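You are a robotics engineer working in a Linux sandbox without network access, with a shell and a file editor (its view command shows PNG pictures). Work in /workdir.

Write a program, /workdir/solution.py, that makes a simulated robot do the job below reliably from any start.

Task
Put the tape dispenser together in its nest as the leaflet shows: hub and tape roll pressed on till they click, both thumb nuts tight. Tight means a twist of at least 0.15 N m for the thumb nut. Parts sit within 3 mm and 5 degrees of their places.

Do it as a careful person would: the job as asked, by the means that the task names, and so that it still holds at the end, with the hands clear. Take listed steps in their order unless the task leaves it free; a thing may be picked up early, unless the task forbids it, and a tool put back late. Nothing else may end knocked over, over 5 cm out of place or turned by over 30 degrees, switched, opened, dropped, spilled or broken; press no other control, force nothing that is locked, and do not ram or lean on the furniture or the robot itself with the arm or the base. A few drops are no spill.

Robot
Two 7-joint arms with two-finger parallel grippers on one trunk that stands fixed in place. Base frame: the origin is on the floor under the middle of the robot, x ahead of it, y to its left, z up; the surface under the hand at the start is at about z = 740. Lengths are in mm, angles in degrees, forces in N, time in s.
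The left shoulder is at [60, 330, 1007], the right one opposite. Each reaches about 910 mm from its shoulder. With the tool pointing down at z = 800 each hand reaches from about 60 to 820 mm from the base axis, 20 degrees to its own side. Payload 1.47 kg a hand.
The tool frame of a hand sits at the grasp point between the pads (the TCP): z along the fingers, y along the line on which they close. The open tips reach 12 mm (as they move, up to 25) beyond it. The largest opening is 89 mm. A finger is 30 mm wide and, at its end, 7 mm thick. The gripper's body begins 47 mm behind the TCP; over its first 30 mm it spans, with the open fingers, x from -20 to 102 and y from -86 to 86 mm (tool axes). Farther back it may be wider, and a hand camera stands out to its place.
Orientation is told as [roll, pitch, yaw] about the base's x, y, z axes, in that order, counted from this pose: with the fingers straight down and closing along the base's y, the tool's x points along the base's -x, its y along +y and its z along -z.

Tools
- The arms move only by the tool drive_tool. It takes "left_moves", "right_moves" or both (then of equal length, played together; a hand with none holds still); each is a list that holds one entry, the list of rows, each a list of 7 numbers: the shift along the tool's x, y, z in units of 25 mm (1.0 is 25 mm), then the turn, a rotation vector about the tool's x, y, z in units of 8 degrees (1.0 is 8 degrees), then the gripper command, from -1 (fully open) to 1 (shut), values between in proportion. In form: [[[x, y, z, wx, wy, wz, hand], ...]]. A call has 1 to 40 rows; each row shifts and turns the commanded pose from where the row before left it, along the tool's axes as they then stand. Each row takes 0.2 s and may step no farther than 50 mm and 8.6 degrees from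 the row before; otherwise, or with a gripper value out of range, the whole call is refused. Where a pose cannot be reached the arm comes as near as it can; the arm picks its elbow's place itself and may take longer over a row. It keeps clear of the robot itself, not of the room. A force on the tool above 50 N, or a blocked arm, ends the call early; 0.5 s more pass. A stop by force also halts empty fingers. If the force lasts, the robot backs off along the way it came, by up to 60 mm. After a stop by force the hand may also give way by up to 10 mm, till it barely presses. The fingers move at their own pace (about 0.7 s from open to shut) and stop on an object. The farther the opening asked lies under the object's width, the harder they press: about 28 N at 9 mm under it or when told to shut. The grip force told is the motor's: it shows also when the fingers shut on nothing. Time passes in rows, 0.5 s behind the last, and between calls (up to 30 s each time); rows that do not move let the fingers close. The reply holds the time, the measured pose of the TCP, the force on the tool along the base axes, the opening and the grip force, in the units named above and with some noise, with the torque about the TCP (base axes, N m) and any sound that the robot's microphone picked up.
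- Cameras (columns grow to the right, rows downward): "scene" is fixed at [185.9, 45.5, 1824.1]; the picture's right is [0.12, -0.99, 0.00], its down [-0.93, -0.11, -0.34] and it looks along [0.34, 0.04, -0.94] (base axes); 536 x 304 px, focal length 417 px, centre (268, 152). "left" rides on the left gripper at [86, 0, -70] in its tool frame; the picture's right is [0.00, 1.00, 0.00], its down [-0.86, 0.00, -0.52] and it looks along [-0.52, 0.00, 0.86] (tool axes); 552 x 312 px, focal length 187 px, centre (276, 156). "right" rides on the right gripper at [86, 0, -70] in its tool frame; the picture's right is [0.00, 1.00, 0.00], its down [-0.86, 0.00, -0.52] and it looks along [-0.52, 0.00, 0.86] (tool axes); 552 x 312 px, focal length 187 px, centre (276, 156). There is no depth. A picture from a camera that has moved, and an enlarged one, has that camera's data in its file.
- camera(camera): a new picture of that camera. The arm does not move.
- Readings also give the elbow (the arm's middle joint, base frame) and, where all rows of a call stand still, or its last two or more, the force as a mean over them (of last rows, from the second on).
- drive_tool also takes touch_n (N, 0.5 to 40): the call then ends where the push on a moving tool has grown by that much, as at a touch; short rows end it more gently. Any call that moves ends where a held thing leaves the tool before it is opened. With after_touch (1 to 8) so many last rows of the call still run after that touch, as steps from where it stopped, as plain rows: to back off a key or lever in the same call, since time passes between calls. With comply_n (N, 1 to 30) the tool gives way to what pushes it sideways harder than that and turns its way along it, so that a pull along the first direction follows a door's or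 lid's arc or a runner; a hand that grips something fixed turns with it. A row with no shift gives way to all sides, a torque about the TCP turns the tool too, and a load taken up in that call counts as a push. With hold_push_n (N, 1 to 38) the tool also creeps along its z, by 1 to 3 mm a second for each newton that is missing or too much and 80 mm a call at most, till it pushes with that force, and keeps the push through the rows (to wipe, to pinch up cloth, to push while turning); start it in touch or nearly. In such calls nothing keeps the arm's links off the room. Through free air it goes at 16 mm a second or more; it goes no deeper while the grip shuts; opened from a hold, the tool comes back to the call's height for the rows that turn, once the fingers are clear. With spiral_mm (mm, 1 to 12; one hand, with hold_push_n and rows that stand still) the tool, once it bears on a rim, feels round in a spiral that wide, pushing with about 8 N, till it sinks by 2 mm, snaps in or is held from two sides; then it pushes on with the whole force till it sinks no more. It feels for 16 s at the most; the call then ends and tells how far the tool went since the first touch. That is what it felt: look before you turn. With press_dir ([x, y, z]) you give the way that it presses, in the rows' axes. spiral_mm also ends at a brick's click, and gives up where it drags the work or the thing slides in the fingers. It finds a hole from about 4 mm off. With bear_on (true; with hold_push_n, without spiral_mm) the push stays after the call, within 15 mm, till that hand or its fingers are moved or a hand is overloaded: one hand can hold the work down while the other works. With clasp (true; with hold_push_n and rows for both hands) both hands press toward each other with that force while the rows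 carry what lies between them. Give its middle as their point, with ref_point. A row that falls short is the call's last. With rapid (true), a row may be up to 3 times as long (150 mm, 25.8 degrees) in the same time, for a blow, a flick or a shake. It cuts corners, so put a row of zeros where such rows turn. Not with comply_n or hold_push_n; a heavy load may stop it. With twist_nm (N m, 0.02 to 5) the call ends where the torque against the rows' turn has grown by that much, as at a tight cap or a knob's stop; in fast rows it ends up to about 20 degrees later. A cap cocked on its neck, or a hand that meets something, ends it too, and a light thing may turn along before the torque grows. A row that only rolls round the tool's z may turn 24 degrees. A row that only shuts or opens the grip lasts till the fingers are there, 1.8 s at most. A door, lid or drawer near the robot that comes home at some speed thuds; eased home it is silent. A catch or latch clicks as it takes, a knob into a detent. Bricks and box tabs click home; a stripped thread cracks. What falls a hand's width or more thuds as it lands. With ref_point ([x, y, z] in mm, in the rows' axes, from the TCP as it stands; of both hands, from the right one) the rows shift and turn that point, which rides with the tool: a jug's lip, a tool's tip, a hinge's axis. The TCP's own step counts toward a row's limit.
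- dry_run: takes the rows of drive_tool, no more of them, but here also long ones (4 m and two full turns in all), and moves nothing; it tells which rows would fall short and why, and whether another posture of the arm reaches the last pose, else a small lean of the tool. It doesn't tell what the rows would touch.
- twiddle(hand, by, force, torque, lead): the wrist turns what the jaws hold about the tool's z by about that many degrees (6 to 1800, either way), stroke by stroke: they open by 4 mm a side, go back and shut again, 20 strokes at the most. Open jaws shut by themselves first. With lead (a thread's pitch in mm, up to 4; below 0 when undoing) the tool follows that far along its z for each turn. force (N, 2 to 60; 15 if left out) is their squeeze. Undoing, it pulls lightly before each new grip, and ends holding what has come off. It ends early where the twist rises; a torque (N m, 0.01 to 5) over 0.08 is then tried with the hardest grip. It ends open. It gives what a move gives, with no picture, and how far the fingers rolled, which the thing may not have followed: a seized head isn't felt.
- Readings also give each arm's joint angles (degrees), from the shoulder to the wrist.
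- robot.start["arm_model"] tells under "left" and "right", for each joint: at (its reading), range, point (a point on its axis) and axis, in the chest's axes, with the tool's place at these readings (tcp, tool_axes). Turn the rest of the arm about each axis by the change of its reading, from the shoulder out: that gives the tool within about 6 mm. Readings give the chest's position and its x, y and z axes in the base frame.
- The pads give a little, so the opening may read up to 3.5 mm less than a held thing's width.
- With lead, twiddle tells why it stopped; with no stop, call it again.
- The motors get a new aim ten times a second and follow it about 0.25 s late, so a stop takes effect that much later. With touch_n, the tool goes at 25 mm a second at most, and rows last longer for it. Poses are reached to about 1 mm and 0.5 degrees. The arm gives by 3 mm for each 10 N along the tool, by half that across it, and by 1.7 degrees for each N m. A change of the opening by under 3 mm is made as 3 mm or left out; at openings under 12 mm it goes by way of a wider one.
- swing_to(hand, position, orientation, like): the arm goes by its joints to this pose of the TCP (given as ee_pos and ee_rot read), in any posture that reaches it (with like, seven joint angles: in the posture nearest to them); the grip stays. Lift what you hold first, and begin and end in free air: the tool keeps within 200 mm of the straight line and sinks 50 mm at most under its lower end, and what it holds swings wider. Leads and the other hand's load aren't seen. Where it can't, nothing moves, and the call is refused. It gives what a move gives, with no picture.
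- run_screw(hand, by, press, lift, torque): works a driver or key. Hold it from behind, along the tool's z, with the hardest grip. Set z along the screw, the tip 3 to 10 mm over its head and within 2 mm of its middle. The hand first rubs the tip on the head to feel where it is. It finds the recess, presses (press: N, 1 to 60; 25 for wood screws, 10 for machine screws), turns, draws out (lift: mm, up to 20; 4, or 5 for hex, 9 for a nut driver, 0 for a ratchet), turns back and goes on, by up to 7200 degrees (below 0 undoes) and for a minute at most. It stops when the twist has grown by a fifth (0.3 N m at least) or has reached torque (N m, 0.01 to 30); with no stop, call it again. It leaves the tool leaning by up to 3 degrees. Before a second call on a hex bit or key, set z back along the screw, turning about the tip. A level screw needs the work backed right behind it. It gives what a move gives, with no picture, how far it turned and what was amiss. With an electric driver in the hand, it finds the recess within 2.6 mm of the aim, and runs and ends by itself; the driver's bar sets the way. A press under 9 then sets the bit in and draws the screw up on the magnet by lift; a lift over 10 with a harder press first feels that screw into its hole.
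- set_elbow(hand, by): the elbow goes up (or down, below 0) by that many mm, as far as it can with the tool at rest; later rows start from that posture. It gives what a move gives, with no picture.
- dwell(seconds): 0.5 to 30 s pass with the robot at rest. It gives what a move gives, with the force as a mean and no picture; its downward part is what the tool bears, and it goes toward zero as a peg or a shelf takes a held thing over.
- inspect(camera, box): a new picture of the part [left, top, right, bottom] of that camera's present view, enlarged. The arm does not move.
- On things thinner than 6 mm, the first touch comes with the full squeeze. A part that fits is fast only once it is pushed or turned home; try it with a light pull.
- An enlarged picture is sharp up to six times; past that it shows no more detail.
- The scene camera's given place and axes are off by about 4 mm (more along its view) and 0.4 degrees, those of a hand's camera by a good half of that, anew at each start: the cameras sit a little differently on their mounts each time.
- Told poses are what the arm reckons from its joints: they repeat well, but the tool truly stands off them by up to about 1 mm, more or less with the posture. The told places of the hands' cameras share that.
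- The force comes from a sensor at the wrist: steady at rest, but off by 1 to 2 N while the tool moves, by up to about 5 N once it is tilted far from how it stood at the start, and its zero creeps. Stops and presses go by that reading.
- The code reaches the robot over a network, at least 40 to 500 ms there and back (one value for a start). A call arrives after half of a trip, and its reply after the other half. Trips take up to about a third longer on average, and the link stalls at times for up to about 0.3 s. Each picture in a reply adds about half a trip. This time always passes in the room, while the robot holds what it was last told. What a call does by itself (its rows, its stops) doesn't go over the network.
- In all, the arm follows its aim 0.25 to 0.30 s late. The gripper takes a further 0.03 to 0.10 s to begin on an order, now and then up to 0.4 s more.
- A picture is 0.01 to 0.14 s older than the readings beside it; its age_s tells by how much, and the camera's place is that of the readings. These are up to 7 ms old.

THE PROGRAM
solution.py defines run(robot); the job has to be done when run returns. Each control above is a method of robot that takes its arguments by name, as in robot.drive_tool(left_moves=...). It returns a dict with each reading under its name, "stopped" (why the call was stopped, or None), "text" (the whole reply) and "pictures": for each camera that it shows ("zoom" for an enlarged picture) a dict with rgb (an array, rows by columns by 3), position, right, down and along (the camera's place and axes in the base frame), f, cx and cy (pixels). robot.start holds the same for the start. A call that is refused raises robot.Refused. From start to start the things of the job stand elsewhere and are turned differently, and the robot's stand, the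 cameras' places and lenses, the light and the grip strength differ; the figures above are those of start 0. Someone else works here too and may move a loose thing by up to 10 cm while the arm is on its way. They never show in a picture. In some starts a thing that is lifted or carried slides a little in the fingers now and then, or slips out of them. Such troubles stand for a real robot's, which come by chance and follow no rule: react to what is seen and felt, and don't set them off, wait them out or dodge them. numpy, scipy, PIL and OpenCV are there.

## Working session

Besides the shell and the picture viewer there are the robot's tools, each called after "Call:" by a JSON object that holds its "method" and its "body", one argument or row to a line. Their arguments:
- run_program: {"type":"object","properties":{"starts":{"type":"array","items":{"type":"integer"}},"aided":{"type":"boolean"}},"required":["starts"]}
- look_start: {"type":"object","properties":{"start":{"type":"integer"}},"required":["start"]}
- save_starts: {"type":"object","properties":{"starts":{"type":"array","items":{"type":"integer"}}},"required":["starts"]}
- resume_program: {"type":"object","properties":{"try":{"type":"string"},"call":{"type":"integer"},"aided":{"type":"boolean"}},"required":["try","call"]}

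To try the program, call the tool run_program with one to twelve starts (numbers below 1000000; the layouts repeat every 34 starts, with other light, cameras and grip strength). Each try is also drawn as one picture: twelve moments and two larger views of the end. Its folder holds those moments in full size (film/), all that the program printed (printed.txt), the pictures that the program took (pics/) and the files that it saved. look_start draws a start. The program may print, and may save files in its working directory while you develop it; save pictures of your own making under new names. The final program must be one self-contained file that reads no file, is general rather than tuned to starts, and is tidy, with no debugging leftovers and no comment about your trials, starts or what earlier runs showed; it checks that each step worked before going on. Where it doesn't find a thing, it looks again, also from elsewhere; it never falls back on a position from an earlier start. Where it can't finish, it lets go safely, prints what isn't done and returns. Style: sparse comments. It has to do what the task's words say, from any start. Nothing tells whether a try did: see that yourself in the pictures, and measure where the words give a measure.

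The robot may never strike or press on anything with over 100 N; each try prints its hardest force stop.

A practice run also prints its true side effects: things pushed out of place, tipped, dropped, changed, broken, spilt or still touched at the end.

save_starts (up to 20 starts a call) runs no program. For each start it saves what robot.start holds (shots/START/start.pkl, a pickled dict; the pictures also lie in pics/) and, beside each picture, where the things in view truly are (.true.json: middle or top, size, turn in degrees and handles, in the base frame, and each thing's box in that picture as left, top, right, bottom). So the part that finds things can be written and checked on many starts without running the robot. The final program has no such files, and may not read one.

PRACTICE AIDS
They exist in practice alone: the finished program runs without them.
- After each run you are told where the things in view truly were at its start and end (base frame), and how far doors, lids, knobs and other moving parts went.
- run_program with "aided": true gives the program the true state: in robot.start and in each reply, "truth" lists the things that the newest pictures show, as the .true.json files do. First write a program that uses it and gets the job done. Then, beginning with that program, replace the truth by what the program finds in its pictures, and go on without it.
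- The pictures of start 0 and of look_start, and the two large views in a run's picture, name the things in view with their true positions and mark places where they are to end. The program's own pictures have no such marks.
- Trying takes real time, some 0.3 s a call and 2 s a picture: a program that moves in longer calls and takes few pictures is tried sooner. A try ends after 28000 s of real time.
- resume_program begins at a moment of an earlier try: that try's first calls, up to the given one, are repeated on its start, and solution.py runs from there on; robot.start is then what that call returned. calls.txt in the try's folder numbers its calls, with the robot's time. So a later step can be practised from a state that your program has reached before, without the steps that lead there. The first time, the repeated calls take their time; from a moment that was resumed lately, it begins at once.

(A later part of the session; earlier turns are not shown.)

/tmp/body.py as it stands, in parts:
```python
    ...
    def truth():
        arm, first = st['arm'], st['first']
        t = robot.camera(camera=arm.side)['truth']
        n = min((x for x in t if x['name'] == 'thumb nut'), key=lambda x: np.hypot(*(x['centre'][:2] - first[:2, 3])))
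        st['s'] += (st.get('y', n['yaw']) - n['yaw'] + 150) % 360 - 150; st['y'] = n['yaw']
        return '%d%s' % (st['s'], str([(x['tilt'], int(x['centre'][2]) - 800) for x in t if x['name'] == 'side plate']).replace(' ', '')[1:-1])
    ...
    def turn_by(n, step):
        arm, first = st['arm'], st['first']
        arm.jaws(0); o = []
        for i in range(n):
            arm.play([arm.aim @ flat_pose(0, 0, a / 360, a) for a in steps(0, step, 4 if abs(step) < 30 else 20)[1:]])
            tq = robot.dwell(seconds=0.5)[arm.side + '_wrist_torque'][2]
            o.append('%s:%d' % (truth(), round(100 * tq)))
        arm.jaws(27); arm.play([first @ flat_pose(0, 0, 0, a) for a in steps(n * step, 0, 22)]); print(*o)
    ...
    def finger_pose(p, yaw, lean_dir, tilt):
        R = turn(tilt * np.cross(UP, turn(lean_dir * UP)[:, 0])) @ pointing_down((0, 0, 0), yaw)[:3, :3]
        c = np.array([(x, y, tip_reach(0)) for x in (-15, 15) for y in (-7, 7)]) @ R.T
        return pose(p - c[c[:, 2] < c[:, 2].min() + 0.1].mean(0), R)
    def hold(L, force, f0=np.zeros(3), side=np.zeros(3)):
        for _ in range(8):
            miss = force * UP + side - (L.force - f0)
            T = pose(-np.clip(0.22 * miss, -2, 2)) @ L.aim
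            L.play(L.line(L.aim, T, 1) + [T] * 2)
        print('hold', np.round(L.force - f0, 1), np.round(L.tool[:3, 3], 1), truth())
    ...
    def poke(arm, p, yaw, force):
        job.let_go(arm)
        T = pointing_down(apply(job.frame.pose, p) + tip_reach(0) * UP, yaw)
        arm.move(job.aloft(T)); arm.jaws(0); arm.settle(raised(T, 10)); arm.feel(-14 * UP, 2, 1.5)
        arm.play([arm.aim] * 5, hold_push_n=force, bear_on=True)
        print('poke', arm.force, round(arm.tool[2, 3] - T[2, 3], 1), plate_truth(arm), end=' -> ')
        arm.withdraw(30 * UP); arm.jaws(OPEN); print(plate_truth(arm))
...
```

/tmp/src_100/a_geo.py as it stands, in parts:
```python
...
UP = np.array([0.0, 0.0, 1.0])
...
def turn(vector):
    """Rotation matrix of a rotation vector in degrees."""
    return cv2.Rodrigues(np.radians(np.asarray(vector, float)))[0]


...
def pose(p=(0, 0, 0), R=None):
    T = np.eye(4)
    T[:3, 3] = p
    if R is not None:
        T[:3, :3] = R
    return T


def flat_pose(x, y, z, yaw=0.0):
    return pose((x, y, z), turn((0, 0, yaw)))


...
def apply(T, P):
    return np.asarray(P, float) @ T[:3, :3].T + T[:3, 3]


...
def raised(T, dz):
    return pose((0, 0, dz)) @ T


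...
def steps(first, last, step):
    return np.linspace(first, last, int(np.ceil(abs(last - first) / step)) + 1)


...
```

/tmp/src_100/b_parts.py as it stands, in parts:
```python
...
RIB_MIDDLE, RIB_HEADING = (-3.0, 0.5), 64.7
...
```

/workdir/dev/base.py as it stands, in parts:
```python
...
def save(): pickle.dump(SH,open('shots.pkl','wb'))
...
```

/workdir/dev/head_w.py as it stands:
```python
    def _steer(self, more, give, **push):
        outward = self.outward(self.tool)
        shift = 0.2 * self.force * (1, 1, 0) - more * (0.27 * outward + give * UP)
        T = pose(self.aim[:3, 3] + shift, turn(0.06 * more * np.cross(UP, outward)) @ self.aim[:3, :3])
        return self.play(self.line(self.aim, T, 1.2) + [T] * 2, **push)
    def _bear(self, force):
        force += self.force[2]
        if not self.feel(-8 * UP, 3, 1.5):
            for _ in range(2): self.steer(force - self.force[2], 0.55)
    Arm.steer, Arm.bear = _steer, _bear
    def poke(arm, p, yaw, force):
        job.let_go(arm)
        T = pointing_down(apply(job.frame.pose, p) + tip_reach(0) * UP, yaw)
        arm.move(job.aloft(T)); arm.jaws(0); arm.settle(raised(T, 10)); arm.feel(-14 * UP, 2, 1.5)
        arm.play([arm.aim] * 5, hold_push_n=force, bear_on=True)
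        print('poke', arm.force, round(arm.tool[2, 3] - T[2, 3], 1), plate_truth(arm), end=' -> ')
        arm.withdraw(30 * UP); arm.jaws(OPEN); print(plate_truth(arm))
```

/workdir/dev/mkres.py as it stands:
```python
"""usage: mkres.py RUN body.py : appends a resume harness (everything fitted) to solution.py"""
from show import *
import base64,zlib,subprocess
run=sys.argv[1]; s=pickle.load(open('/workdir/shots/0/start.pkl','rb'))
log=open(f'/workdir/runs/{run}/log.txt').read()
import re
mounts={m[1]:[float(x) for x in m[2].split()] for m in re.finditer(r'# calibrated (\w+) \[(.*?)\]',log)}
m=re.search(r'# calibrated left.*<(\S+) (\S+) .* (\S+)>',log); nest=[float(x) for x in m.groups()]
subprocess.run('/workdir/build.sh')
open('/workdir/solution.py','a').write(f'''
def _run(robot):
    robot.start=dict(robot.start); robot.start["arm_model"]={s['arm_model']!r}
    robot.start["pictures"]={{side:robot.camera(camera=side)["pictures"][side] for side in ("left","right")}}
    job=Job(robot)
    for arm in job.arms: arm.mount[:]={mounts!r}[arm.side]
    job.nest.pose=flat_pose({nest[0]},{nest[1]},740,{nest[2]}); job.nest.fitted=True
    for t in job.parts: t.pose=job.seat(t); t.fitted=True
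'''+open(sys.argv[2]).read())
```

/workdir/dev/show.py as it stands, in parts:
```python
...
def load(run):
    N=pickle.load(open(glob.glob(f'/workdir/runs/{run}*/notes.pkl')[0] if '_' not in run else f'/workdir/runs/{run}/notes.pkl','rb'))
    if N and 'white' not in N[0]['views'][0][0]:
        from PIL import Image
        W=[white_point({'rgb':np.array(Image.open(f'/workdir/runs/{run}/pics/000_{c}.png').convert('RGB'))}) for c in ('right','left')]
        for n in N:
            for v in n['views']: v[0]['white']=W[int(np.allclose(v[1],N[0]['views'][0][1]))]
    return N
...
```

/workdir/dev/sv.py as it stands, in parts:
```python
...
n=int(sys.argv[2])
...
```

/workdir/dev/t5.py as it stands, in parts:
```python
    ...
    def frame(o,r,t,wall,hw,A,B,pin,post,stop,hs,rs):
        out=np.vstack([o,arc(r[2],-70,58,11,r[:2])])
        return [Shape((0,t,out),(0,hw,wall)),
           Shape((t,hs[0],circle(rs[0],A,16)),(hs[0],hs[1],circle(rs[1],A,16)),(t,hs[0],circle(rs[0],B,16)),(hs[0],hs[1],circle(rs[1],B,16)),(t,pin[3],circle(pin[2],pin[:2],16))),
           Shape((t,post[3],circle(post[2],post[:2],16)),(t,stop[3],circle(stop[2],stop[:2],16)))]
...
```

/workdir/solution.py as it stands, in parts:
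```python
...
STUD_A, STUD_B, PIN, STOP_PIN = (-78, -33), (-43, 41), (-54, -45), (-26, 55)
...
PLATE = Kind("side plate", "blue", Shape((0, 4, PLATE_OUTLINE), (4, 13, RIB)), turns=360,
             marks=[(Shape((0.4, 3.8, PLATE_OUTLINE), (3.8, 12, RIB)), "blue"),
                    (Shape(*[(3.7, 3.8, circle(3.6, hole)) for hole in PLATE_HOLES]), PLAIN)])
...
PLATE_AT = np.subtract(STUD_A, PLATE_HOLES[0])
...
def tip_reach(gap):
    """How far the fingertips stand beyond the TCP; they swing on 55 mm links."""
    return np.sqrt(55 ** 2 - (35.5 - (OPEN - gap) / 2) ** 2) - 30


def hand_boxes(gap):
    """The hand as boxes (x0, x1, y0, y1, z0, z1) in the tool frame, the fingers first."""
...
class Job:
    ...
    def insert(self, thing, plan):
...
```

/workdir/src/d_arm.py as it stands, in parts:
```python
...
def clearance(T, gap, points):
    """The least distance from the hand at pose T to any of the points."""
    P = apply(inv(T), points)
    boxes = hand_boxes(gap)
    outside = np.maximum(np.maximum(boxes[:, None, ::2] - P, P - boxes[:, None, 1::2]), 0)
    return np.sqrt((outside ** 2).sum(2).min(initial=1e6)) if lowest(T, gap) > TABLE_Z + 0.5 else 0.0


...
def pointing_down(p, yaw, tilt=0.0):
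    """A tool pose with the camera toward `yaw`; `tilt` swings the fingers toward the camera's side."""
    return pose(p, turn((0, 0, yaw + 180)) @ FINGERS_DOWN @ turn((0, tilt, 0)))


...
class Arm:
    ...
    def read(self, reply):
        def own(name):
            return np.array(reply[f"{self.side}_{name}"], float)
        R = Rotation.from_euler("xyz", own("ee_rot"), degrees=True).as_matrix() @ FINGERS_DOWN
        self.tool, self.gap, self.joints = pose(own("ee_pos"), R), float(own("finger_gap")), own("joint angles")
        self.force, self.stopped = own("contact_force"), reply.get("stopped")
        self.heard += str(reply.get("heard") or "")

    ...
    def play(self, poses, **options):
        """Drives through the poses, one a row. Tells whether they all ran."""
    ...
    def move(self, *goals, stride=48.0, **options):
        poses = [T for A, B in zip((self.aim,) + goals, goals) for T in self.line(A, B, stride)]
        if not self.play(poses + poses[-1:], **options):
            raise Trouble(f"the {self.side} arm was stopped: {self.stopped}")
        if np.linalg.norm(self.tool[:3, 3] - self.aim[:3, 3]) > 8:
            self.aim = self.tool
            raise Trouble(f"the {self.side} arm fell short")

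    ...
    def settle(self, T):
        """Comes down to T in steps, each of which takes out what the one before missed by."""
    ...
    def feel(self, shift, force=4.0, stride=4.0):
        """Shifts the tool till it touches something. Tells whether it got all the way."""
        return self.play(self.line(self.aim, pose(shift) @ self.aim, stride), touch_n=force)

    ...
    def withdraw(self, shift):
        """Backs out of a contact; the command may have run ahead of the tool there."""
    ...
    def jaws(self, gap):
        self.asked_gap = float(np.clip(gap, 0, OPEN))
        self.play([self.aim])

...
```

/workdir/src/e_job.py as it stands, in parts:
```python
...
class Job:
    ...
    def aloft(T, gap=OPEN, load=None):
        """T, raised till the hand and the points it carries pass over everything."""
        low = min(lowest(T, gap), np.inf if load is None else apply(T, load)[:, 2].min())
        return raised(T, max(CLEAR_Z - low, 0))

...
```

Call:
{"method": "resume_program", "body": {
  "try": "101_start180",
  "call": 501,
  "aided": true
}}

```text
start 180: the program ran to its end; ended at 795 s after 143 calls; force stops 0; side effects: none; picture: runs/105_start180/film.png
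truly, at the start (base frame, mm): dispenser frame middle [416.0, 262.0, 776.0], turned -143.0 degrees; guide sleeve middle [556.0, 239.0, 765.0], turned 126.0 degrees; rubber roller middle [731.0, 214.0, 765.0], turned -168.0 degrees; palm cover middle [726.0, 89.0, 765.0], turned 161.0 degrees; side plate middle [364.0, -199.0, 746.0], turned 56.0 degrees; roll hub middle [495.0, -119.0, 759.0], turned 26.0 degrees; spare tape roll middle [584.0, -340.0, 764.0], turned 0.0 degrees; thumb nut middle [748.0, -318.0, 746.0], turned 178.0 degrees; thumb nut middle [598.0, -257.0, 746.0], turned -106.0 degrees
truly, at the end (base frame, mm): dispenser frame middle [593.0, 41.0, 788.0], turned -90.0 degrees; guide sleeve middle [545.0, 69.0, 783.0], turned 112.0 degrees; rubber roller middle [557.0, 94.0, 783.0], turned 102.0 degrees; palm cover middle [626.0, 15.0, 783.0], turned -93.0 degrees; side plate middle [594.0, 81.0, 816.0], turned -91.0 degrees; roll hub middle [590.0, 15.0, 777.0], turned 40.0 degrees; spare tape roll middle [590.0, 15.0, 784.0], turned 30.0 degrees; thumb nut middle [558.0, 93.0, 818.0], turned -131.0 degrees; plate rest middle [710.0, -130.0, 747.0], turned -90.0 degrees; dispenser leaflet middle [906.0, 19.0, 873.0], turned -90.0 degrees
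2026(1,16)
poke [-1.3 -0.6  4. ] 1.3 d0/8 s1/36 -> d0/8 s2/36
2026(2,16)
2070(1,16):-2
2115(1,16):-2
2123(1,16):0 2131(2,16):1 2139(2,16):0 2147(2,16):1 2155(2,16):0 2163(2,16):2 2171(2,15):5
2157(1,15):-20 2143(2,16):3 2129(2,16):2 2115(1,16):-2
2123(1,16):-2 2131(1,16):-1 2139(2,16):2 2147(2,16):0 2155(2,16):2 2163(2,16):0 2171(2,15):5
2157(1,15):-19 2143(2,16):2 2129(2,16):2 2115(1,16):3
2123(1,16):-1 2130(1,16):-1 2139(2,16):0 2147(2,16):2 2154(2,16):2 2163(2,16):-1 2170(2,15):4
```

```bash
cd /workdir; cat > /tmp/zz.py <<'EOF'
import re,sys,glob
def go(run,k,s0):
    f=glob.glob(f'/workdir/runs/{run}_*/log.txt')[0]
    s=s0;y=None;out=[];last=None
    for l in open(f):
        m=re.match(r'  truth thumb nut \((.*), (.*), (.*)\) tilt (\d+) yaw (.*)',l)
        if not m: continue
        x,yy,z,t,w=map(float,m.groups())
        if not 812<z<828 or ('A' if x<595 else 'B')!=k: continue
        if y is not None: s+=(y-w+150)%360-150
        y=w
        if last is None or (z,t)!=last[1]:
            if last: out.append('..%d'%last[0])
            out.append(' z%d/t%d:%d'%(z-800,t,s))
        last=(s,(z,t))
    print(run,k,''.join(out),'..%d'%last[0])
for a in (('091','B',0),('098','A',0),('101','A',0),('105','A',2026),('086','B',1990),('065','B',1990),('080','B',2016),('081','B',2275),('083','B',2116),('079','B',2016),('092','B',1990),('067','B',2016),('103','B',1990),('104','B',2119),('087','A',2172)): go(*a)
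EOF
python /tmp/zz.py; python - <<'EOF'
import json,glob
for t in json.load(open(glob.glob('/workdir/shots/0/pics/*scene.true.json')[0])): 
    print({k:v for k,v in t.items() if k in('name','size','centre','middle','top')} if isinstance(t,dict) else t)
EOF
```

```text
091 B  z25/t0:0..0 z24/t0:140..421 z23/t0:561..701 z22/t0:841..1121 z21/t0:1261..1401 z20/t0:1541..1541 z21/t0:1541..1541 z20/t0:1681..1961 z19/t0:1961 ..2161
098 A  z24/t1:0..0 z24/t0:0..280 z23/t0:420..560 z22/t0:700..980 z21/t0:1120..1260 z20/t0:1400..1680 z19/t0:1820..2090 z18/t0:2100 ..2161
101 A  z24/t0:0..290 z23/t0:348..639 z22/t0:697..987 z21/t0:1045..1335 z20/t0:1393..1683 z19/t0:1742..2090 z18/t0:2100 ..2171
105 A  z19/t0:2026..2070 z18/t0:2115 ..2170
086 B  z19/t0:1990..1990 z20/t0:1900..1900 z19/t0:2020..2259 z18/t0:2286 ..2286
065 B  z19/t0:1990..2276 z18/t0:2275..2275 z19/t1:2275..2275 z19/t2:2275..2275 z19/t3:2274..2274 z19/t0:2274..2282 z18/t0:2289..2303 z19/t0:2304..2304 z18/t0:2304..2311 z19/t0:2312..2312 z18/t0:2312..2320 z19/t0:2321..2321 z19/t1:2321..2323 z18/t0:2323..2318 z19/t0:2316..2313 z18/t0:2313 ..2313
080 B  z19/t0:2016..2243 z18/t0:2251..2275 z19/t0:2275 ..2270
081 B  z18/t0:2275 ..2398
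083 B  z19/t0:2116..2236 z18/t0:2236 ..2354
079 B  z19/t0:2016 ..2218
092 B  z19/t0:1990..1990 z20/t0:1899..1900 z19/t0:1900..1900 z20/t0:1810..1885 z19/t0:1915 ..2197
067 B  z19/t0:2016..2202 z19/t1:2227..2227 z19/t0:2227..2228 z19/t1:2228..2228 z19/t2:2252..2252 z19/t0:2252..2254 z19/t1:2253..2253 z19/t2:2276..2276 z19/t0:2276..2276 z19/t1:2276..2276 z19/t0:2275..2278 z18/t0:2277..2277 z19/t2:2277..2277 z19/t3:2299..2299 z19/t0:2299..2299 z18/t0:2299..2299 z19/t1:2299..2299 z19/t0:2300..2301 z19/t1:2301..2301 z18/t0:2301..2301 z18/t1:2301..2301 z19/t3:2322..2322 z19/t2:2322..2322 z19/t1:2322..2322 z18/t0:2314..2314 z19/t1:2312..2312 z19/t0:2313..2313 z19/t1:2313..2313 z18/t0:2313..2313 z18/t1:2312..2312 z19/t3:2335..2336 z19/t1:2335..2334 z18/t0:2335..2335 z18/t1:2335..2335 z18/t3:2357..2357 z19/t1:2357..2357 z18/t1:2357..2357 z19/t0:2356..2356 z19/t1:2355..2356 z19/t0:2356..2356 z19/t1:2356..2356 z18/t0:2356..2356 z18/t1:2356..2356 z18/t4:2374..2374 z19/t1:2373..2373 z18/t1:2373..2373 z19/t1:2363 ..2358
103 B  z19/t0:1990 ..2173
104 B  z19/t0:2119..2154 z20/t1:2154..2154 z19/t0:2154..2148 z20/t2:2155..2154 z19/t2:2155..2155 z20/t2:2143..2143 z19/t2:2143..2142 z20/t2:2148..2148 z19/t2:2154..2154 z20/t2:2154..2154 z20/t1:2142 ..2148
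087 A  z18/t0:2172..2135 z19/t0:2135..2135 z18/t0:2149..2165 z19/t0:2166..2166 z19/t1:2166..2166 z20/t1:2166..2166 z18/t0:2165..2223 z19/t1:2236..2236 z18/t0:2236..2252 z19/t0:2263..2263 z18/t0:2264..2264 z19/t1:2269..2269 z18/t0:2269 ..2269
time_s
things
```

```bash
cd /workdir/dev; cat >> head_w.py <<'EOF'
    def press_at(p, yaw=90, tilt=62):
        T = finger_pose(apply(job.frame.pose, p), yaw, yaw, tilt)
        room = min(clearance(st['first'] @ flat_pose(0, 0, 0, a), 27, apply(raised(T, h), HP)) for a in (0, 10, 20) for h in (0, 5))
        print('at', p, 'room %.0f' % room, end=' ')
        if room < 2: print(); return None
        back = pose(60 * turn(yaw * UP)[:, 0] + 14 * UP) @ T
        if L.asked_gap: L.jaws(0); L.move(job.aloft(L.aim), raised(pose((0, 80, 0)) @ back, 100))
        L.move(back); L.move(raised(T, 6)); L.move(raised(T, 4)); f0 = L.force
        print(L.feel(-10 * UP, 3, 1.5), np.round(L.tool[:3, 3] - T[:3, 3], 1))
        return f0, T, back
    def leave(c): L.withdraw(8 * UP); L.move(c[2])
    def probe(seq):
        arm, first = st['arm'], st['first']
        arm.jaws(0); o = []
        for step in seq:
            arm.play([arm.aim @ flat_pose(0, 0, a / 360, a) for a in steps(0, step, 4)[1:]])
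            tq = robot.dwell(seconds=0.5)[arm.side + '_wrist_torque'][2]
            o.append('%s:%d' % (truth(), round(100 * tq)))
        arm.jaws(27); arm.play([first @ flat_pose(0, 0, 0, a) for a in steps(sum(seq) + 0.01, 0, 22)]); print(*o)
EOF
cat head_y.py head_z.py head_w.py - > /tmp/body.py <<'EOF'
    R.asked_gap = 27
    first = raised(R.tool, 2); R.move(first); st.update(s=2026, arm=R, first=first); truth()
    turn_by(1, 57); turn_by(1, 57)
    st['first'] = pointing_down(first[:3, 3], 12); R.move(st['first'])
    probe((6, 6, -12))
    for p, forces in (((-69, 4, 69.5), (8, 18, 30)), ((-96, -8, 61), (8,)), ((-81, 15, 61), (25,))):
        c = press_at(p)
        if c:
            for f in forces: hold(L, f, c[0]); probe((6, 6, -12))
            leave(c)
EOF
python mkres.py 042_start180 /tmp/body.py
```

```text
(no output)
```

Call:
{"method": "resume_program", "body": {
  "try": "101_start180",
  "call": 501,
  "aided": true
}}

```text
start 180: the program ran to its end; ended at 679 s after 29 calls; force stops 0; side effects: none; picture: runs/106_start180/film.png
truly, at the start (base frame, mm): dispenser frame middle [416.0, 262.0, 776.0], turned -143.0 degrees; guide sleeve middle [556.0, 239.0, 765.0], turned 126.0 degrees; rubber roller middle [731.0, 214.0, 765.0], turned -168.0 degrees; palm cover middle [726.0, 89.0, 765.0], turned 161.0 degrees; side plate middle [364.0, -199.0, 746.0], turned 56.0 degrees; roll hub middle [495.0, -119.0, 759.0], turned 26.0 degrees; spare tape roll middle [584.0, -340.0, 764.0], turned 0.0 degrees; thumb nut middle [748.0, -318.0, 746.0], turned 178.0 degrees; thumb nut middle [598.0, -257.0, 746.0], turned -106.0 degrees
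truly, at the end (base frame, mm): dispenser frame middle [593.0, 41.0, 788.0], turned -91.0 degrees; rubber roller middle [558.0, 94.0, 783.0], turned 102.0 degrees; palm cover middle [626.0, 14.0, 783.0], turned -93.0 degrees; side plate middle [594.0, 81.0, 816.0], turned -91.0 degrees; roll hub middle [590.0, 15.0, 777.0], turned 39.0 degrees; spare tape roll middle [590.0, 15.0, 784.0], turned 29.0 degrees; thumb nut middle [558.0, 93.0, 818.0], turned -100.0 degrees; plate rest middle [710.0, -130.0, 747.0], turned -90.0 degrees; dispenser leaflet middle [906.0, 19.0, 873.0], turned -90.0 degrees
2083(1,16):-2
2139(2,16):-3
2145(2,16):0 2151(2,16):0 2139(2,16):1
at (-69, 4, 69.5) room 0 
at (-96, -8, 61) room 0 
at (-81, 15, 61) room 0
```

```bash
cd /workdir; cat > /tmp/cl.py <<'EOF'
import sys; sys.path.insert(0,'/workdir')
from solution import *
HP = np.vstack([list(product(steps(x0, x1, 12), steps(y0, y1, 12), steps(z0, z1, 12))) for x0, x1, y0, y1, z0, z1 in hand_boxes(0)])
F=flat_pose(590,15,752,-90)
def finger_pose(p, yaw, lean_dir, tilt):
    R = turn(tilt * np.cross(UP, turn(lean_dir * UP)[:, 0])) @ pointing_down((0, 0, 0), yaw)[:3, :3]
    c = np.array([(x, y, tip_reach(0)) for x in (-15, 15) for y in (-7, 7)]) @ R.T
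    return pose(p - c[c[:, 2] < c[:, 2].min() + 0.1].mean(0), R)
pl=apply(F@pose((*PLATE_AT,57)),PLATE.body.points)
for p in ((-69,4,69.5),(-96,-8,61),(-81,15,61),(-50,35,61)):
  out=[]
  for ry in (-30,-15,0,15):
    first=pointing_down(apply(F,(*STUD_A,66.5+tip_reach(27))),ry)
    for ld in (45,60,75,90):
      for tilt in (62,75):
        T=finger_pose(apply(F,p),ld,ld,tilt)
        out.append((round(min(clearance(first @ flat_pose(0, 0, 0, a), 27, apply(raised(T, h), HP)) for a in (0, 12) for h in (0, 5))),ry,ld,tilt))
  print(p,sorted(out)[::-1][:5],[o for o in sorted(out)[::-1] if o[2]>=75][:4],[o for o in sorted(out)[::-1] if o[2]==90][:2])
EOF
python /tmp/cl.py; grep -h "left_moves" runs/097*/log.txt | tail -1 | cut -c1-250
```

```text
(-69, 4, 69.5) [(9, 0, 45, 75), (6, 15, 60, 75), (6, -15, 45, 75), (4, 15, 45, 75), (0, 15, 90, 75)] [(0, 15, 90, 75), (0, 15, 90, 62), (0, 15, 75, 75), (0, 15, 75, 62)] [(0, 15, 90, 75), (0, 15, 90, 62)]
(-96, -8, 61) [(3, 15, 90, 75), (2, 15, 75, 75), (1, 15, 60, 62), (0, 15, 90, 62), (0, 15, 75, 62)] [(3, 15, 90, 75), (2, 15, 75, 75), (0, 15, 90, 62), (0, 15, 75, 62)] [(3, 15, 90, 75), (0, 15, 90, 62)]
(-81, 15, 61) [(21, 15, 60, 75), (21, 0, 45, 75), (19, 15, 45, 75), (14, -15, 45, 75), (13, 0, 60, 75)] [(9, 15, 75, 75), (5, -15, 75, 75), (5, -30, 75, 75), (4, 0, 75, 75)] [(1, -30, 90, 75), (0, 15, 90, 75)]
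(-50, 35, 61) [(27, -15, 45, 75), (23, 0, 45, 75), (18, 0, 60, 75), (18, -30, 45, 75), (15, -15, 45, 62)] [(5, 15, 75, 75), (4, 0, 75, 75), (0, 15, 90, 75), (0, 15, 90, 62)] [(0, 15, 90, 75), (0, 15, 90, 62)]
24 drive_tool left_moves=3 -> t=583.0 [605.8,110.3,837.4] [0.4,-62.4,-90.3] [0.6,-0.3,7.1] [-0.12,0.02,-0.05] 0.0 [-10.4,36.9,16.4,104.9,66.3,60.1,46.0] | 
```

```bash
cd /workdir/dev; cat head_y.py head_z.py head_w.py - > /tmp/body.py <<'EOF'
    R.asked_gap = 27
    first = raised(R.tool, 2.5); R.move(first); st.update(s=2016, arm=R, first=first); truth()
    turn_by(1, 100)
    st['first'] = pointing_down(first[:3, 3], -38); R.move(st['first'])
    for p, forces in (((-81, 15, 61), (12, 28)), ((-69, 4, 69.5), (10, 28))):
        c = press_at(p)
        if c:
            for f in forces:
                hold(L, f, c[0]); probe((12, 12)); probe((8, 8, 8)); probe((8, 8, 8)); probe((-4, -20)); probe((-24,)); probe((-24,))
            leave(c)
EOF
python mkres.py 042_start180 /tmp/body.py
```

```text
(no output)
```

Call:
{"method": "resume_program", "body": {
  "try": "042_start180",
  "call": 561,
  "aided": true
}}

```text
start 180: the program ran to its end; ended at 1103 s after 277 calls; force stops 0; side effects: none; picture: runs/107_start180/film.png
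truly, at the start (base frame, mm): dispenser frame middle [416.0, 262.0, 776.0], turned -143.0 degrees; guide sleeve middle [556.0, 239.0, 765.0], turned 126.0 degrees; rubber roller middle [731.0, 214.0, 765.0], turned -168.0 degrees; palm cover middle [726.0, 89.0, 765.0], turned 161.0 degrees; side plate middle [364.0, -199.0, 746.0], turned 56.0 degrees; roll hub middle [495.0, -119.0, 759.0], turned 26.0 degrees; spare tape roll middle [584.0, -340.0, 764.0], turned 0.0 degrees; thumb nut middle [748.0, -318.0, 746.0], turned 178.0 degrees; thumb nut middle [598.0, -257.0, 746.0], turned -106.0 degrees
truly, at the end (base frame, mm): dispenser frame middle [593.0, 42.0, 788.0], turned -90.0 degrees; rubber roller middle [557.0, 94.0, 783.0], turned 102.0 degrees; palm cover middle [626.0, 15.0, 783.0], turned -93.0 degrees; side plate middle [593.0, 81.0, 815.0], turned -90.0 degrees; roll hub middle [590.0, 16.0, 777.0], turned 40.0 degrees; spare tape roll middle [590.0, 16.0, 784.0], turned 30.0 degrees; thumb nut middle [631.0, 59.0, 819.0], turned -92.0 degrees; thumb nut middle [556.0, 94.0, 818.0], turned -131.0 degrees; dispenser leaflet middle [906.0, 19.0, 873.0], turned -90.0 degrees
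2116(2,15):-2
at (-81, 15, 61) room 15 False [-0.4 -0.   0.1]
hold [-0.5 -0.4 11.9] [605.1 110.1 837.3] 2116(1,15)
2128(1,15):-1 2140(1,15):0
2148(1,15):-2 2156(1,15):1 2164(1,15):0
2172(2,15):0 2180(2,15):1 2188(2,15):1
2184(2,15):-1 2164(1,15):3
2141(1,15):3
2116(1,15):0
hold [-1.7  0.4 27.4] [605.1 109.9 836.5] 2117(1,15)
2129(1,15):3 2141(1,15):1
2149(1,15):2 2157(1,15):3 2165(1,15):6
2173(1,15):3 2181(1,15):3 2189(1,15):3
2185(1,15):-1 2165(1,15):3
2141(1,15):1
2117(1,16):0
at (-69, 4, 69.5) room 6 False [0.5 0.2 0.9]
hold [-1.3  0.2 10.6] [595.1  98.5 846.6] 2116(2,15)
2128(2,15):-2 2131(2,15):24
2130(2,15):12 2131(2,15):35 2131(2,15):28
2131(2,15):17 2131(2,15):39 2131(2,15):25
2129(2,15):-19 2128(2,15):-25
2128(2,15):-23
2128(2,15):-23
hold [-1.2  0.9 26.4] [594.7  98.5 846.6] 2129(2,15)
2130(2,15):18 2130(2,15):23
2130(2,15):13 2130(2,15):32 2130(2,15):25
2130(2,15):13 2131(2,15):32 2130(2,15):25
2130(2,15):-21 2129(2,15):-27
2129(2,15):-24
2129(2,15):-25
```

```bash
cd /workdir; grep -h "truth thumb nut (63" runs/061_start180/log.txt | head -3; grep -h "truth thumb nut (63" runs/107*/log.txt | head -2;  grep -h "truth side" runs/107*/log.txt | tail -4; grep -n "heard\|sound" runs/107*/log.txt | head; tail -3 runs/107*/calls.txt | cut -c1-200; tail -8 runs/107*/log.txt | cut -c1-220; grep -n "touch_n=3" runs/107*/log.txt | cut -c1-60
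```

```text
  truth thumb nut (630.0, 58.0, 845.0) tilt 0 yaw -135.0
  truth thumb nut (631.0, 58.0, 846.0) tilt 0 yaw -135.0
  truth thumb nut (631.0, 59.0, 845.0) tilt 0 yaw -135.0
  truth thumb nut (631.0, 58.0, 819.0) tilt 0 yaw 21.0
  truth thumb nut (632.0, 58.0, 819.0) tilt 0 yaw 21.0
  truth side plate (595.0, 81.0, 816.0) tilt 1 yaw -91.0
  truth side plate (594.0, 81.0, 815.0) tilt 2 yaw -90.0
  truth side plate (594.0, 80.0, 815.0) tilt 2 yaw -91.0
  truth side plate (593.0, 81.0, 815.0) tilt 2 yaw -90.0
836 1099.3 s drive_tool
837 1101.2 s drive_tool
838 1102.6 s drive_tool
  truth rubber roller (557.0, 94.0, 783.0) tilt 0 yaw 102.0
  truth side plate (593.0, 81.0, 815.0) tilt 2 yaw -90.0
  truth roll hub (590.0, 16.0, 777.0) tilt 0 yaw 40.0
  truth spare tape roll (590.0, 16.0, 784.0) tilt 0 yaw 30.0
  truth thumb nut (631.0, 59.0, 819.0) tilt 0 yaw -92.0
  truth thumb nut (556.0, 94.0, 818.0) tilt 0 yaw -131.0
277 drive_tool left_moves=4 -> t=1102.6 [593.8,159.1,859.8] [0.6,-62.2,-90.6] [-0.1,-0.6,-0.2] [0.03,0.0,0.01] 0.0 [-14.0,32.0,13.5,107.9,63.8,66.0,45.8] | 
# cpu 1
40:17 drive_tool left_moves=9 touch_n=3 -> t=831.7 [604.8,11
227:149 drive_tool left_moves=9 touch_n=3 -> t=969.0 [594.7,
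```

View /workdir/runs/107_start180/film.png

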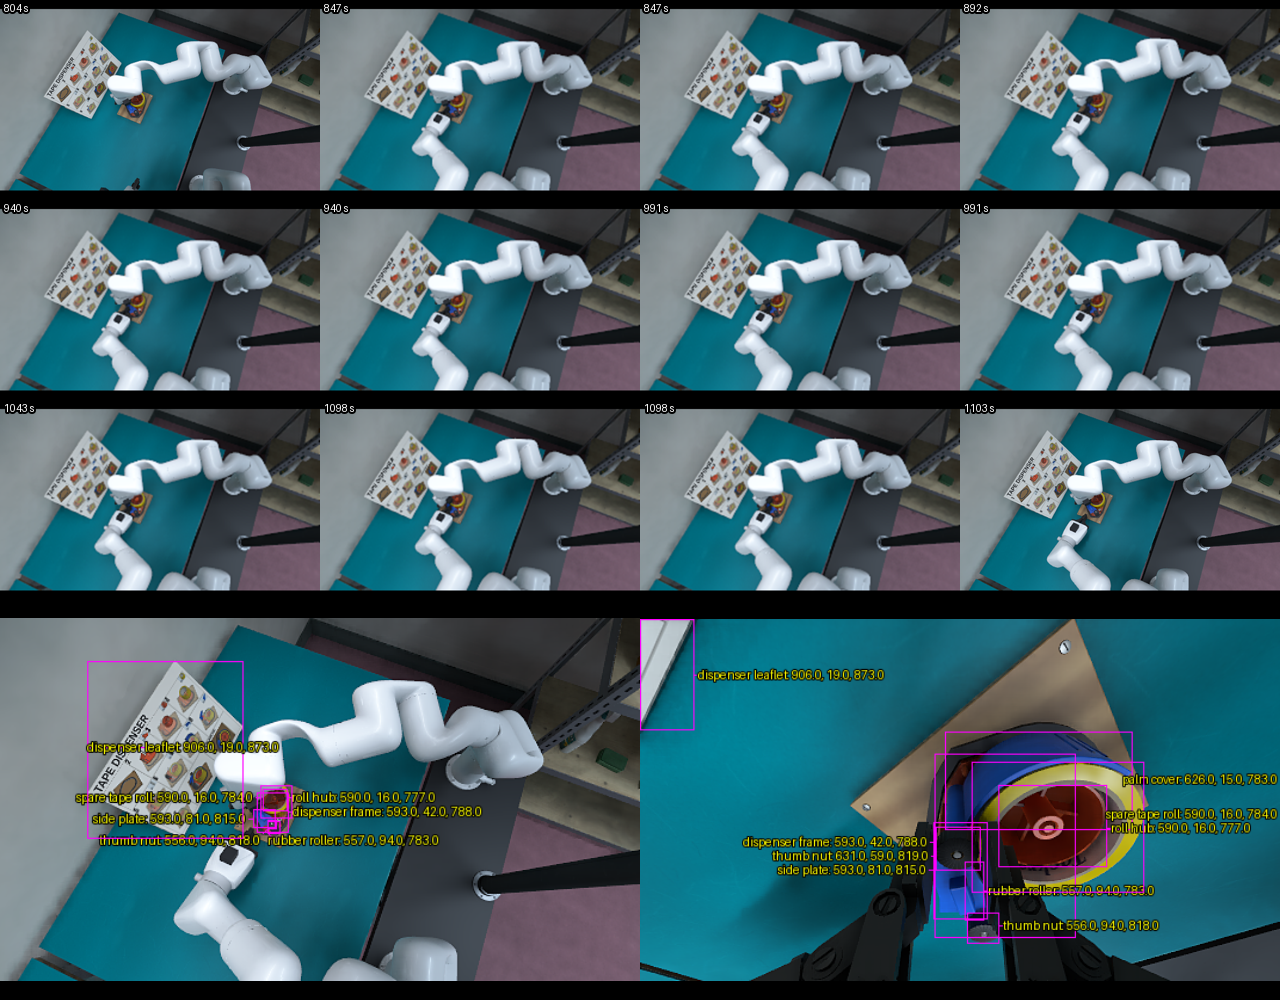

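```bash
cd /workdir/dev; cat head_y.py head_z.py head_w.py - > /tmp/body.py <<'EOF'
    R.asked_gap = 27
    first = raised(R.tool, 2.5); R.move(first); st.update(s=2003, arm=R, first=first); truth()
    turn_by(1, 124)
    st['first'] = pointing_down(first[:3, 3], -38); R.move(st['first'])
    c = press_at((-69, 4, 69.5))
    for f in (8, 26):
        hold(L, f, c[0]); probe((8, 6, 6)); probe((5, 4)); probe((-15,)); probe((-14,))
    probe((20,)); probe((8, 4, 4, 4)); probe((6, 6, 6)); probe((-4, -4))
    leave(c)
    probe((4, 4, 4)); probe((-3, -3, -3, -3))
EOF
python mkres.py 042_start180 /tmp/body.py
```

```text
(no output)
```

Call:
{"method": "resume_program", "body": {
  "try": "042_start180",
  "call": 561,
  "aided": true
}}

```text
start 180: the program ran to its end; ended at 979 s after 172 calls; force stops 0; side effects: none; picture: runs/108_start180/film.png
truly, at the start (base frame, mm): dispenser frame middle [416.0, 262.0, 776.0], turned -143.0 degrees; guide sleeve middle [556.0, 239.0, 765.0], turned 126.0 degrees; rubber roller middle [731.0, 214.0, 765.0], turned -168.0 degrees; palm cover middle [726.0, 89.0, 765.0], turned 161.0 degrees; side plate middle [364.0, -199.0, 746.0], turned 56.0 degrees; roll hub middle [495.0, -119.0, 759.0], turned 26.0 degrees; spare tape roll middle [584.0, -340.0, 764.0], turned 0.0 degrees; thumb nut middle [748.0, -318.0, 746.0], turned 178.0 degrees; thumb nut middle [598.0, -257.0, 746.0], turned -106.0 degrees
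truly, at the end (base frame, mm): dispenser frame middle [593.0, 41.0, 788.0], turned -89.0 degrees; rubber roller middle [557.0, 93.0, 783.0], turned 102.0 degrees; palm cover middle [626.0, 15.0, 783.0], turned -93.0 degrees; side plate middle [593.0, 81.0, 815.0], turned -89.0 degrees; roll hub middle [590.0, 15.0, 777.0], turned 41.0 degrees; spare tape roll middle [590.0, 15.0, 784.0], turned 30.0 degrees; thumb nut middle [631.0, 58.0, 819.0], turned -137.0 degrees; thumb nut middle [557.0, 92.0, 818.0], turned -131.0 degrees; dispenser leaflet middle [906.0, 19.0, 873.0], turned -90.0 degrees
2127(3,16):4
at (-69, 4, 69.5) room 6 False [-0.2 -0.2  0.7]
hold [ 0.1 -0.1  7.1] [594.1  98.1 846.6] 2127(2,15)
2134(3,15):9 2140(3,15):15 2146(3,15):15
2146(3,15):8 2147(3,15):15
2132(3,15):-3
2119(2,15):2
hold [-1.2  0.5 25. ] [594.2  98.3 846.3] 2120(2,15)
2128(2,15):2 2134(3,15):9 2139(3,15):18
2143(3,15):15 2146(3,15):17
2131(3,15):-6
2117(2,15):-2
2136(3,15):14
2144(3,15):17 2148(3,15):17 2152(3,15):17 2155(3,15):18
2161(3,15):26 2161(3,15):19 2161(3,15):12
2161(3,15):-11 2160(3,15):-22
2164(3,15):6 2168(3,15):8 2172(3,15):7
2170(3,15):-3 2167(4,16):-3 2163(4,16):-4 2161(3,15):-3
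```

```bash
cd /workdir/dev; python - <<'EOF'
import json,glob
for t in json.load(open(glob.glob('/workdir/shots/0/pics/*scene.true.json')[0]))['things']: 
    print(t['name'],t.get('size'),t.get('centre'),[k for k in t if k not in ('name','size','centre')])
EOF
cat sv.py; python - <<'EOF'
import pickle,numpy as np,cv2
ims=[]
for r,ks in (('101',(1,5)),('086',(1,7,11))):
    N=pickle.load(open(f'/workdir/runs/{r}_start180/notes.pkl','rb'))
    print([n['tag'] for n in N][-14:])
EOF
ls ../runs/101_start180/pics/*zoom*png | tail -8;  ls ../runs/086_start180/pics/*zoom*png
```

```text
dispenser frame [144.0, 110.0, 73.0] [442.0, 372.0, 776.0] ['yaw', 'tilt', 'foot_top_z', 'box']
guide sleeve [13.0, 13.0, 50.0] [660.0, 329.0, 765.0] ['yaw', 'tilt', 'foot_top_z']
rubber roller [28.0, 28.0, 50.0] [737.0, 173.0, 765.0] ['yaw', 'tilt', 'foot_top_z', 'box']
palm cover [102.0, 35.0, 50.0] [714.0, -111.0, 765.0] ['yaw', 'tilt', 'foot_top_z', 'box']
side plate [64.0, 91.0, 13.0] [755.0, -233.0, 746.0] ['yaw', 'tilt', 'foot_top_z', 'box']
roll hub [84.0, 84.0, 38.0] [448.0, 120.0, 759.0] ['yaw', 'tilt', 'foot_top_z', 'box']
spare tape roll [99.0, 99.0, 48.0] [507.0, -72.0, 764.0] ['yaw', 'tilt', 'foot_top_z', 'box']
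thumb nut [23.0, 23.0, 12.0] [607.0, -115.0, 746.0] ['yaw', 'tilt', 'foot_top_z', 'box']
thumb nut [23.0, 23.0, 12.0] [607.0, -63.0, 746.0] ['yaw', 'tilt', 'foot_top_z', 'box']
import glob,sys,numpy as np
from PIL import Image
n=int(sys.argv[2])
fs=sorted(glob.glob(f'/workdir/runs/{sys.argv[1]}*/pics/*zoom.png'))[-n:]
ims=[np.array(Image.open(f).convert('RGB').rotate(180).resize((828,468),Image.BICUBIC)) for f in fs]
while len(ims)%2: ims.append(0*ims[0])
a=np.vstack([np.hstack(ims[i:i+2]) for i in range(0,len(ims),2)])/255.
Image.fromarray((a**0.7*255).astype('uint8')).save('/workdir/dev/a.png')
['sight', 'in hand', 'frame', 'in hand', 'confirm']
[]
../runs/101_start180/pics/333_zoom.png
../runs/101_start180/pics/342_zoom.png
../runs/101_start180/pics/353_zoom.png
../runs/101_start180/pics/546_zoom.png
../runs/101_start180/pics/559_zoom.png
../runs/101_start180/pics/576_zoom.png
../runs/101_start180/pics/592_zoom.png
../runs/101_start180/pics/627_zoom.png
../runs/086_start180/pics/441_zoom.png
../runs/086_start180/pics/448_zoom.png
../runs/086_start180/pics/456_zoom.png
../runs/086_start180/pics/463_zoom.png
../runs/086_start180/pics/470_zoom.png
../runs/086_start180/pics/477_zoom.png
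../runs/086_start180/pics/484_zoom.png
../runs/086_start180/pics/492_zoom.png
../runs/086_start180/pics/499_zoom.png
../runs/086_start180/pics/506_zoom.png
../runs/086_start180/pics/513_zoom.png
../runs/086_start180/pics/520_zoom.png
```

```bash
cd /workdir/dev; python - <<'EOF'
import glob,numpy as np
from PIL import Image
fs=['../runs/101_start180/pics/546_zoom.png','../runs/101_start180/pics/627_zoom.png','../runs/086_start180/pics/441_zoom.png','../runs/086_start180/pics/492_zoom.png']
ims=[np.array(Image.open(f).convert('RGB').rotate(180).resize((828,468),Image.BICUBIC)) for f in fs]
a=np.vstack([np.hstack(ims[i:i+2]) for i in range(0,len(ims),2)])/255.
Image.fromarray((a**0.7*255).astype('uint8')).save('/workdir/dev/a.png')
EOF
```

```text
(no output)
```

View /workdir/dev/a.png

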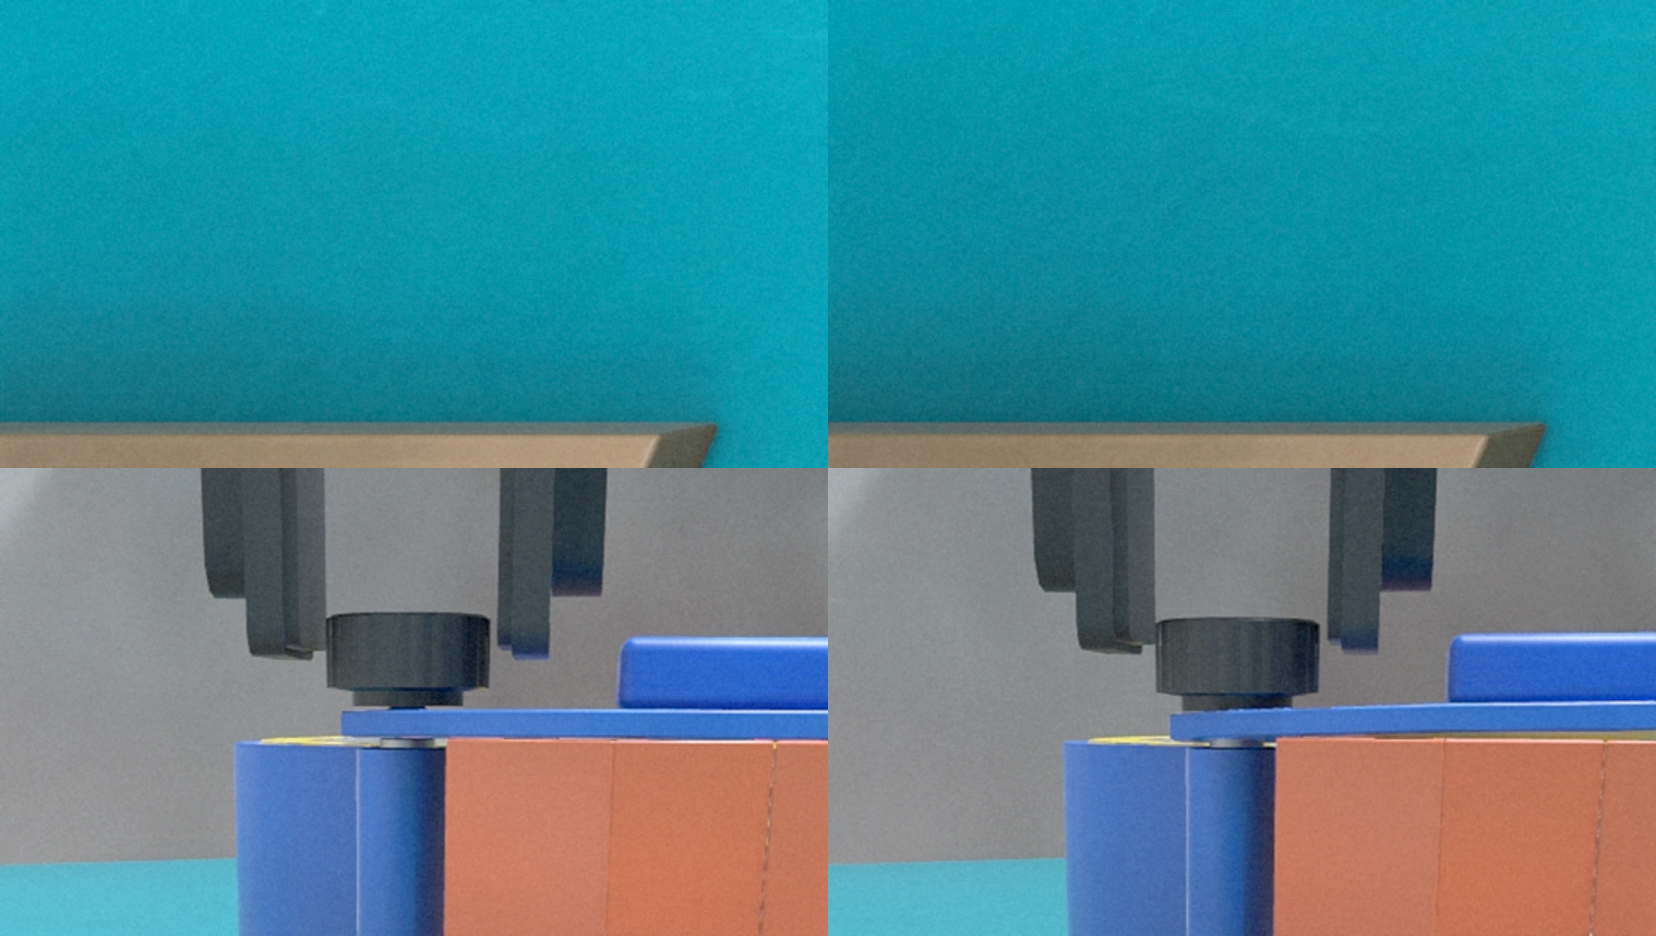

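```bash
cd /workdir; cat > /tmp/z0.py <<'EOF'
import glob,re,numpy as np
for f in sorted(glob.glob('/workdir/runs/0[012]*/log.txt')):
    L=open(f).read()
    fr=re.findall(r'truth dispenser frame \(([^)]*)\) tilt (\S+) yaw (\S+)',L)
    if not fr or '# stroke' not in L: continue
    fc=np.array([float(x) for x in fr[-1][0].split(',')]); o=[]
    nuts=[(np.array([float(x) for x in c.split(',')]),float(y)) for c,t,y in re.findall(r'truth thumb nut \(([^)]*)\) tilt (\S+) yaw (\S+)',L)]
    for P in (fc[:2]+(-36,52),fc[:2]+(38,17)):
        a=[(c[2],y) for c,y in nuts if np.hypot(*(c[:2]-P))<4 and c[2]<826]
        if len(a)<10: continue
        z=np.array([x[0] for x in a]); y=np.array([x[1] for x in a]); s=np.r_[0,np.cumsum((-np.diff(y)+100)%360-100)]
        k=s<2100; e=(z+s/360)[k]
        o.append('%.2f-%.2f/%d'%(np.percentile(e,97)-0.5-820,np.percentile(e,3)+0.5-820,s[-1]))
    if o: print(f.split('/')[3][9:],int(fc[0]),int(fc[1]),*o,end=' | ')
EOF
python /tmp/z0.py
```

```text
38 594 42 4.93-4.37/2190 4.87-4.88/2179 | 35 594 -9 4.31-4.37/2170 4.90-4.90/2207 | 36 593 91 4.25-4.39/2188 4.70-4.90/2183 | 34 593 141 4.27-4.37/2168 4.70-4.90/2194 | 37 593 -8 4.29-4.36/2162 4.71-4.90/2186 | 39 593 41 4.24-4.35/2176 4.70-4.82/2181 | 40 594 41 4.30-4.50/2161 5.04-4.90/2204 | 41 644 -9 4.27-4.38/2170 4.88-4.90/2186 | 42 593 -59 4.36-4.42/2195 4.73-4.90/2182 | 43 593 140 4.28-4.37/2169 4.70-4.90/2193 | 44 594 41 4.30-4.50/2172 4.74-4.89/2200 | 45 593 92 4.27-4.40/2176 4.70-4.90/2191 | 46 593 -59 4.28-4.36/2168 4.70-4.90/2185 | 48 643 91 4.32-4.40/2169 4.71-4.90/2190 | 68 593 141 4.31-4.50/2167 4.70-4.90/2206 | 69 593 -9 4.30-4.38/2168 4.74-4.82/2183 | 70 594 91 4.29-4.38/2194 4.69-4.89/2176 | 71 593 -8 4.25-4.34/2170 4.70-4.90/2190 | 72 593 42 4.29-4.40/2175 4.70-4.90/2193 | 73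 593 42 4.27-4.37/2172 4.75-4.79/2191 | 74 594 41 4.46-4.50/2240 4.89-4.89/2185 | 75 643 -9 4.28-4.36/2168 4.70-4.90/2183 | 76 593 -58 4.27-4.39/2180 4.75-4.83/2190 | 77 594 141 4.28-4.40/2174 4.70-4.90/2159 | 78 593 42 4.27-4.37/2174 4.70-4.90/2172 | 99 593 141 4.18-4.34/2187 4.70-4.90/2188 | 79 593 91 4.34-4.33/2182 4.70-4.89/2193 | 80 593 -59 4.17-4.33/2170 4.78-4.90/2187 | 81 593 41 4.27-4.41/2179 4.70-4.90/2194 | 82 643 91 4.28-4.35/2182 4.91-4.90/2184 | 83 593 42 4.29-4.40/2170 4.70-4.90/2194 | 84 644 92 4.26-4.39/2165 4.70-4.90/2197 | 85 593 41 4.29-4.40/2179 4.77-4.89/2186 | 86 594 91 4.26-4.35/2192 4.70-4.90/2183 | 87 594 -9 4.30-4.40/2169 4.79-4.90/2199 | 88 594 -59 4.21-4.35/2176 4.79-4.82/2187 | 89 593 -59 4.28-4.39/2164 4.70-4.90/2177 | 100 594 -9 4.27-4.36/2176 4.70-4.90/2187 | 101 593 41 4.30-4.41/2180 4.86-4.90/2174 | 133 593 141 4.28-4.39/2188 4.75-4.90/2186 | 90 644 92 4.29-4.38/2193 4.71-4.90/2178 | 91 643 90 4.30-4.39/2172 4.75-4.90/2197 | 92 644 91 4.31-4.35/2164 4.70-4.90/2189 | 93 594 41 4.17-4.34/2194 4.71-4.90/2176 | 94 594 42 4.56-4.39/2166 4.71-4.90/2189 | 95 644 91 4.28-4.39/2172 4.71-4.90/2190 | 96 594 -9 4.27-4.37/2178 4.70-4.90/2193 | 97 593 41 4.34-4.39/2173 4.70-4.90/2187 | 
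```

```bash
cd /workdir/dev; cat head_y.py head_z.py head_w.py - > /tmp/body.py <<'EOF'
    R.asked_gap = 27
    first = raised(R.tool, 2.5); R.move(first); st.update(s=2003, arm=R, first=first); truth()
    turn_by(1, 124); turn_by(2, 21)
    first = st['first'] = pointing_down(first[:3, 3], -38)
    def back():
        R.move(job.aloft(first)); R.asked_gap = 29; R.settle(raised(first, 16)); R.feel(-16 * UP)
        s = st['s']; probe((3, 3)); return st['s'] - s < 3
    for f in (10, 25):
        poke(R, (*(np.array(RIB_MIDDLE) + PLATE_AT), 69), -25, f)
        if back(): break
    else:
        c = press_at((-69, 4, 69.5))
        hold(L, 20, c[0]); probe((3, 3, 3)); leave(c)
    probe((4, 4, 4)); probe((-3, -3, -3, -3, -3, -3))
EOF
python mkres.py 042_start180 /tmp/body.py
```

```text
(no output)
```

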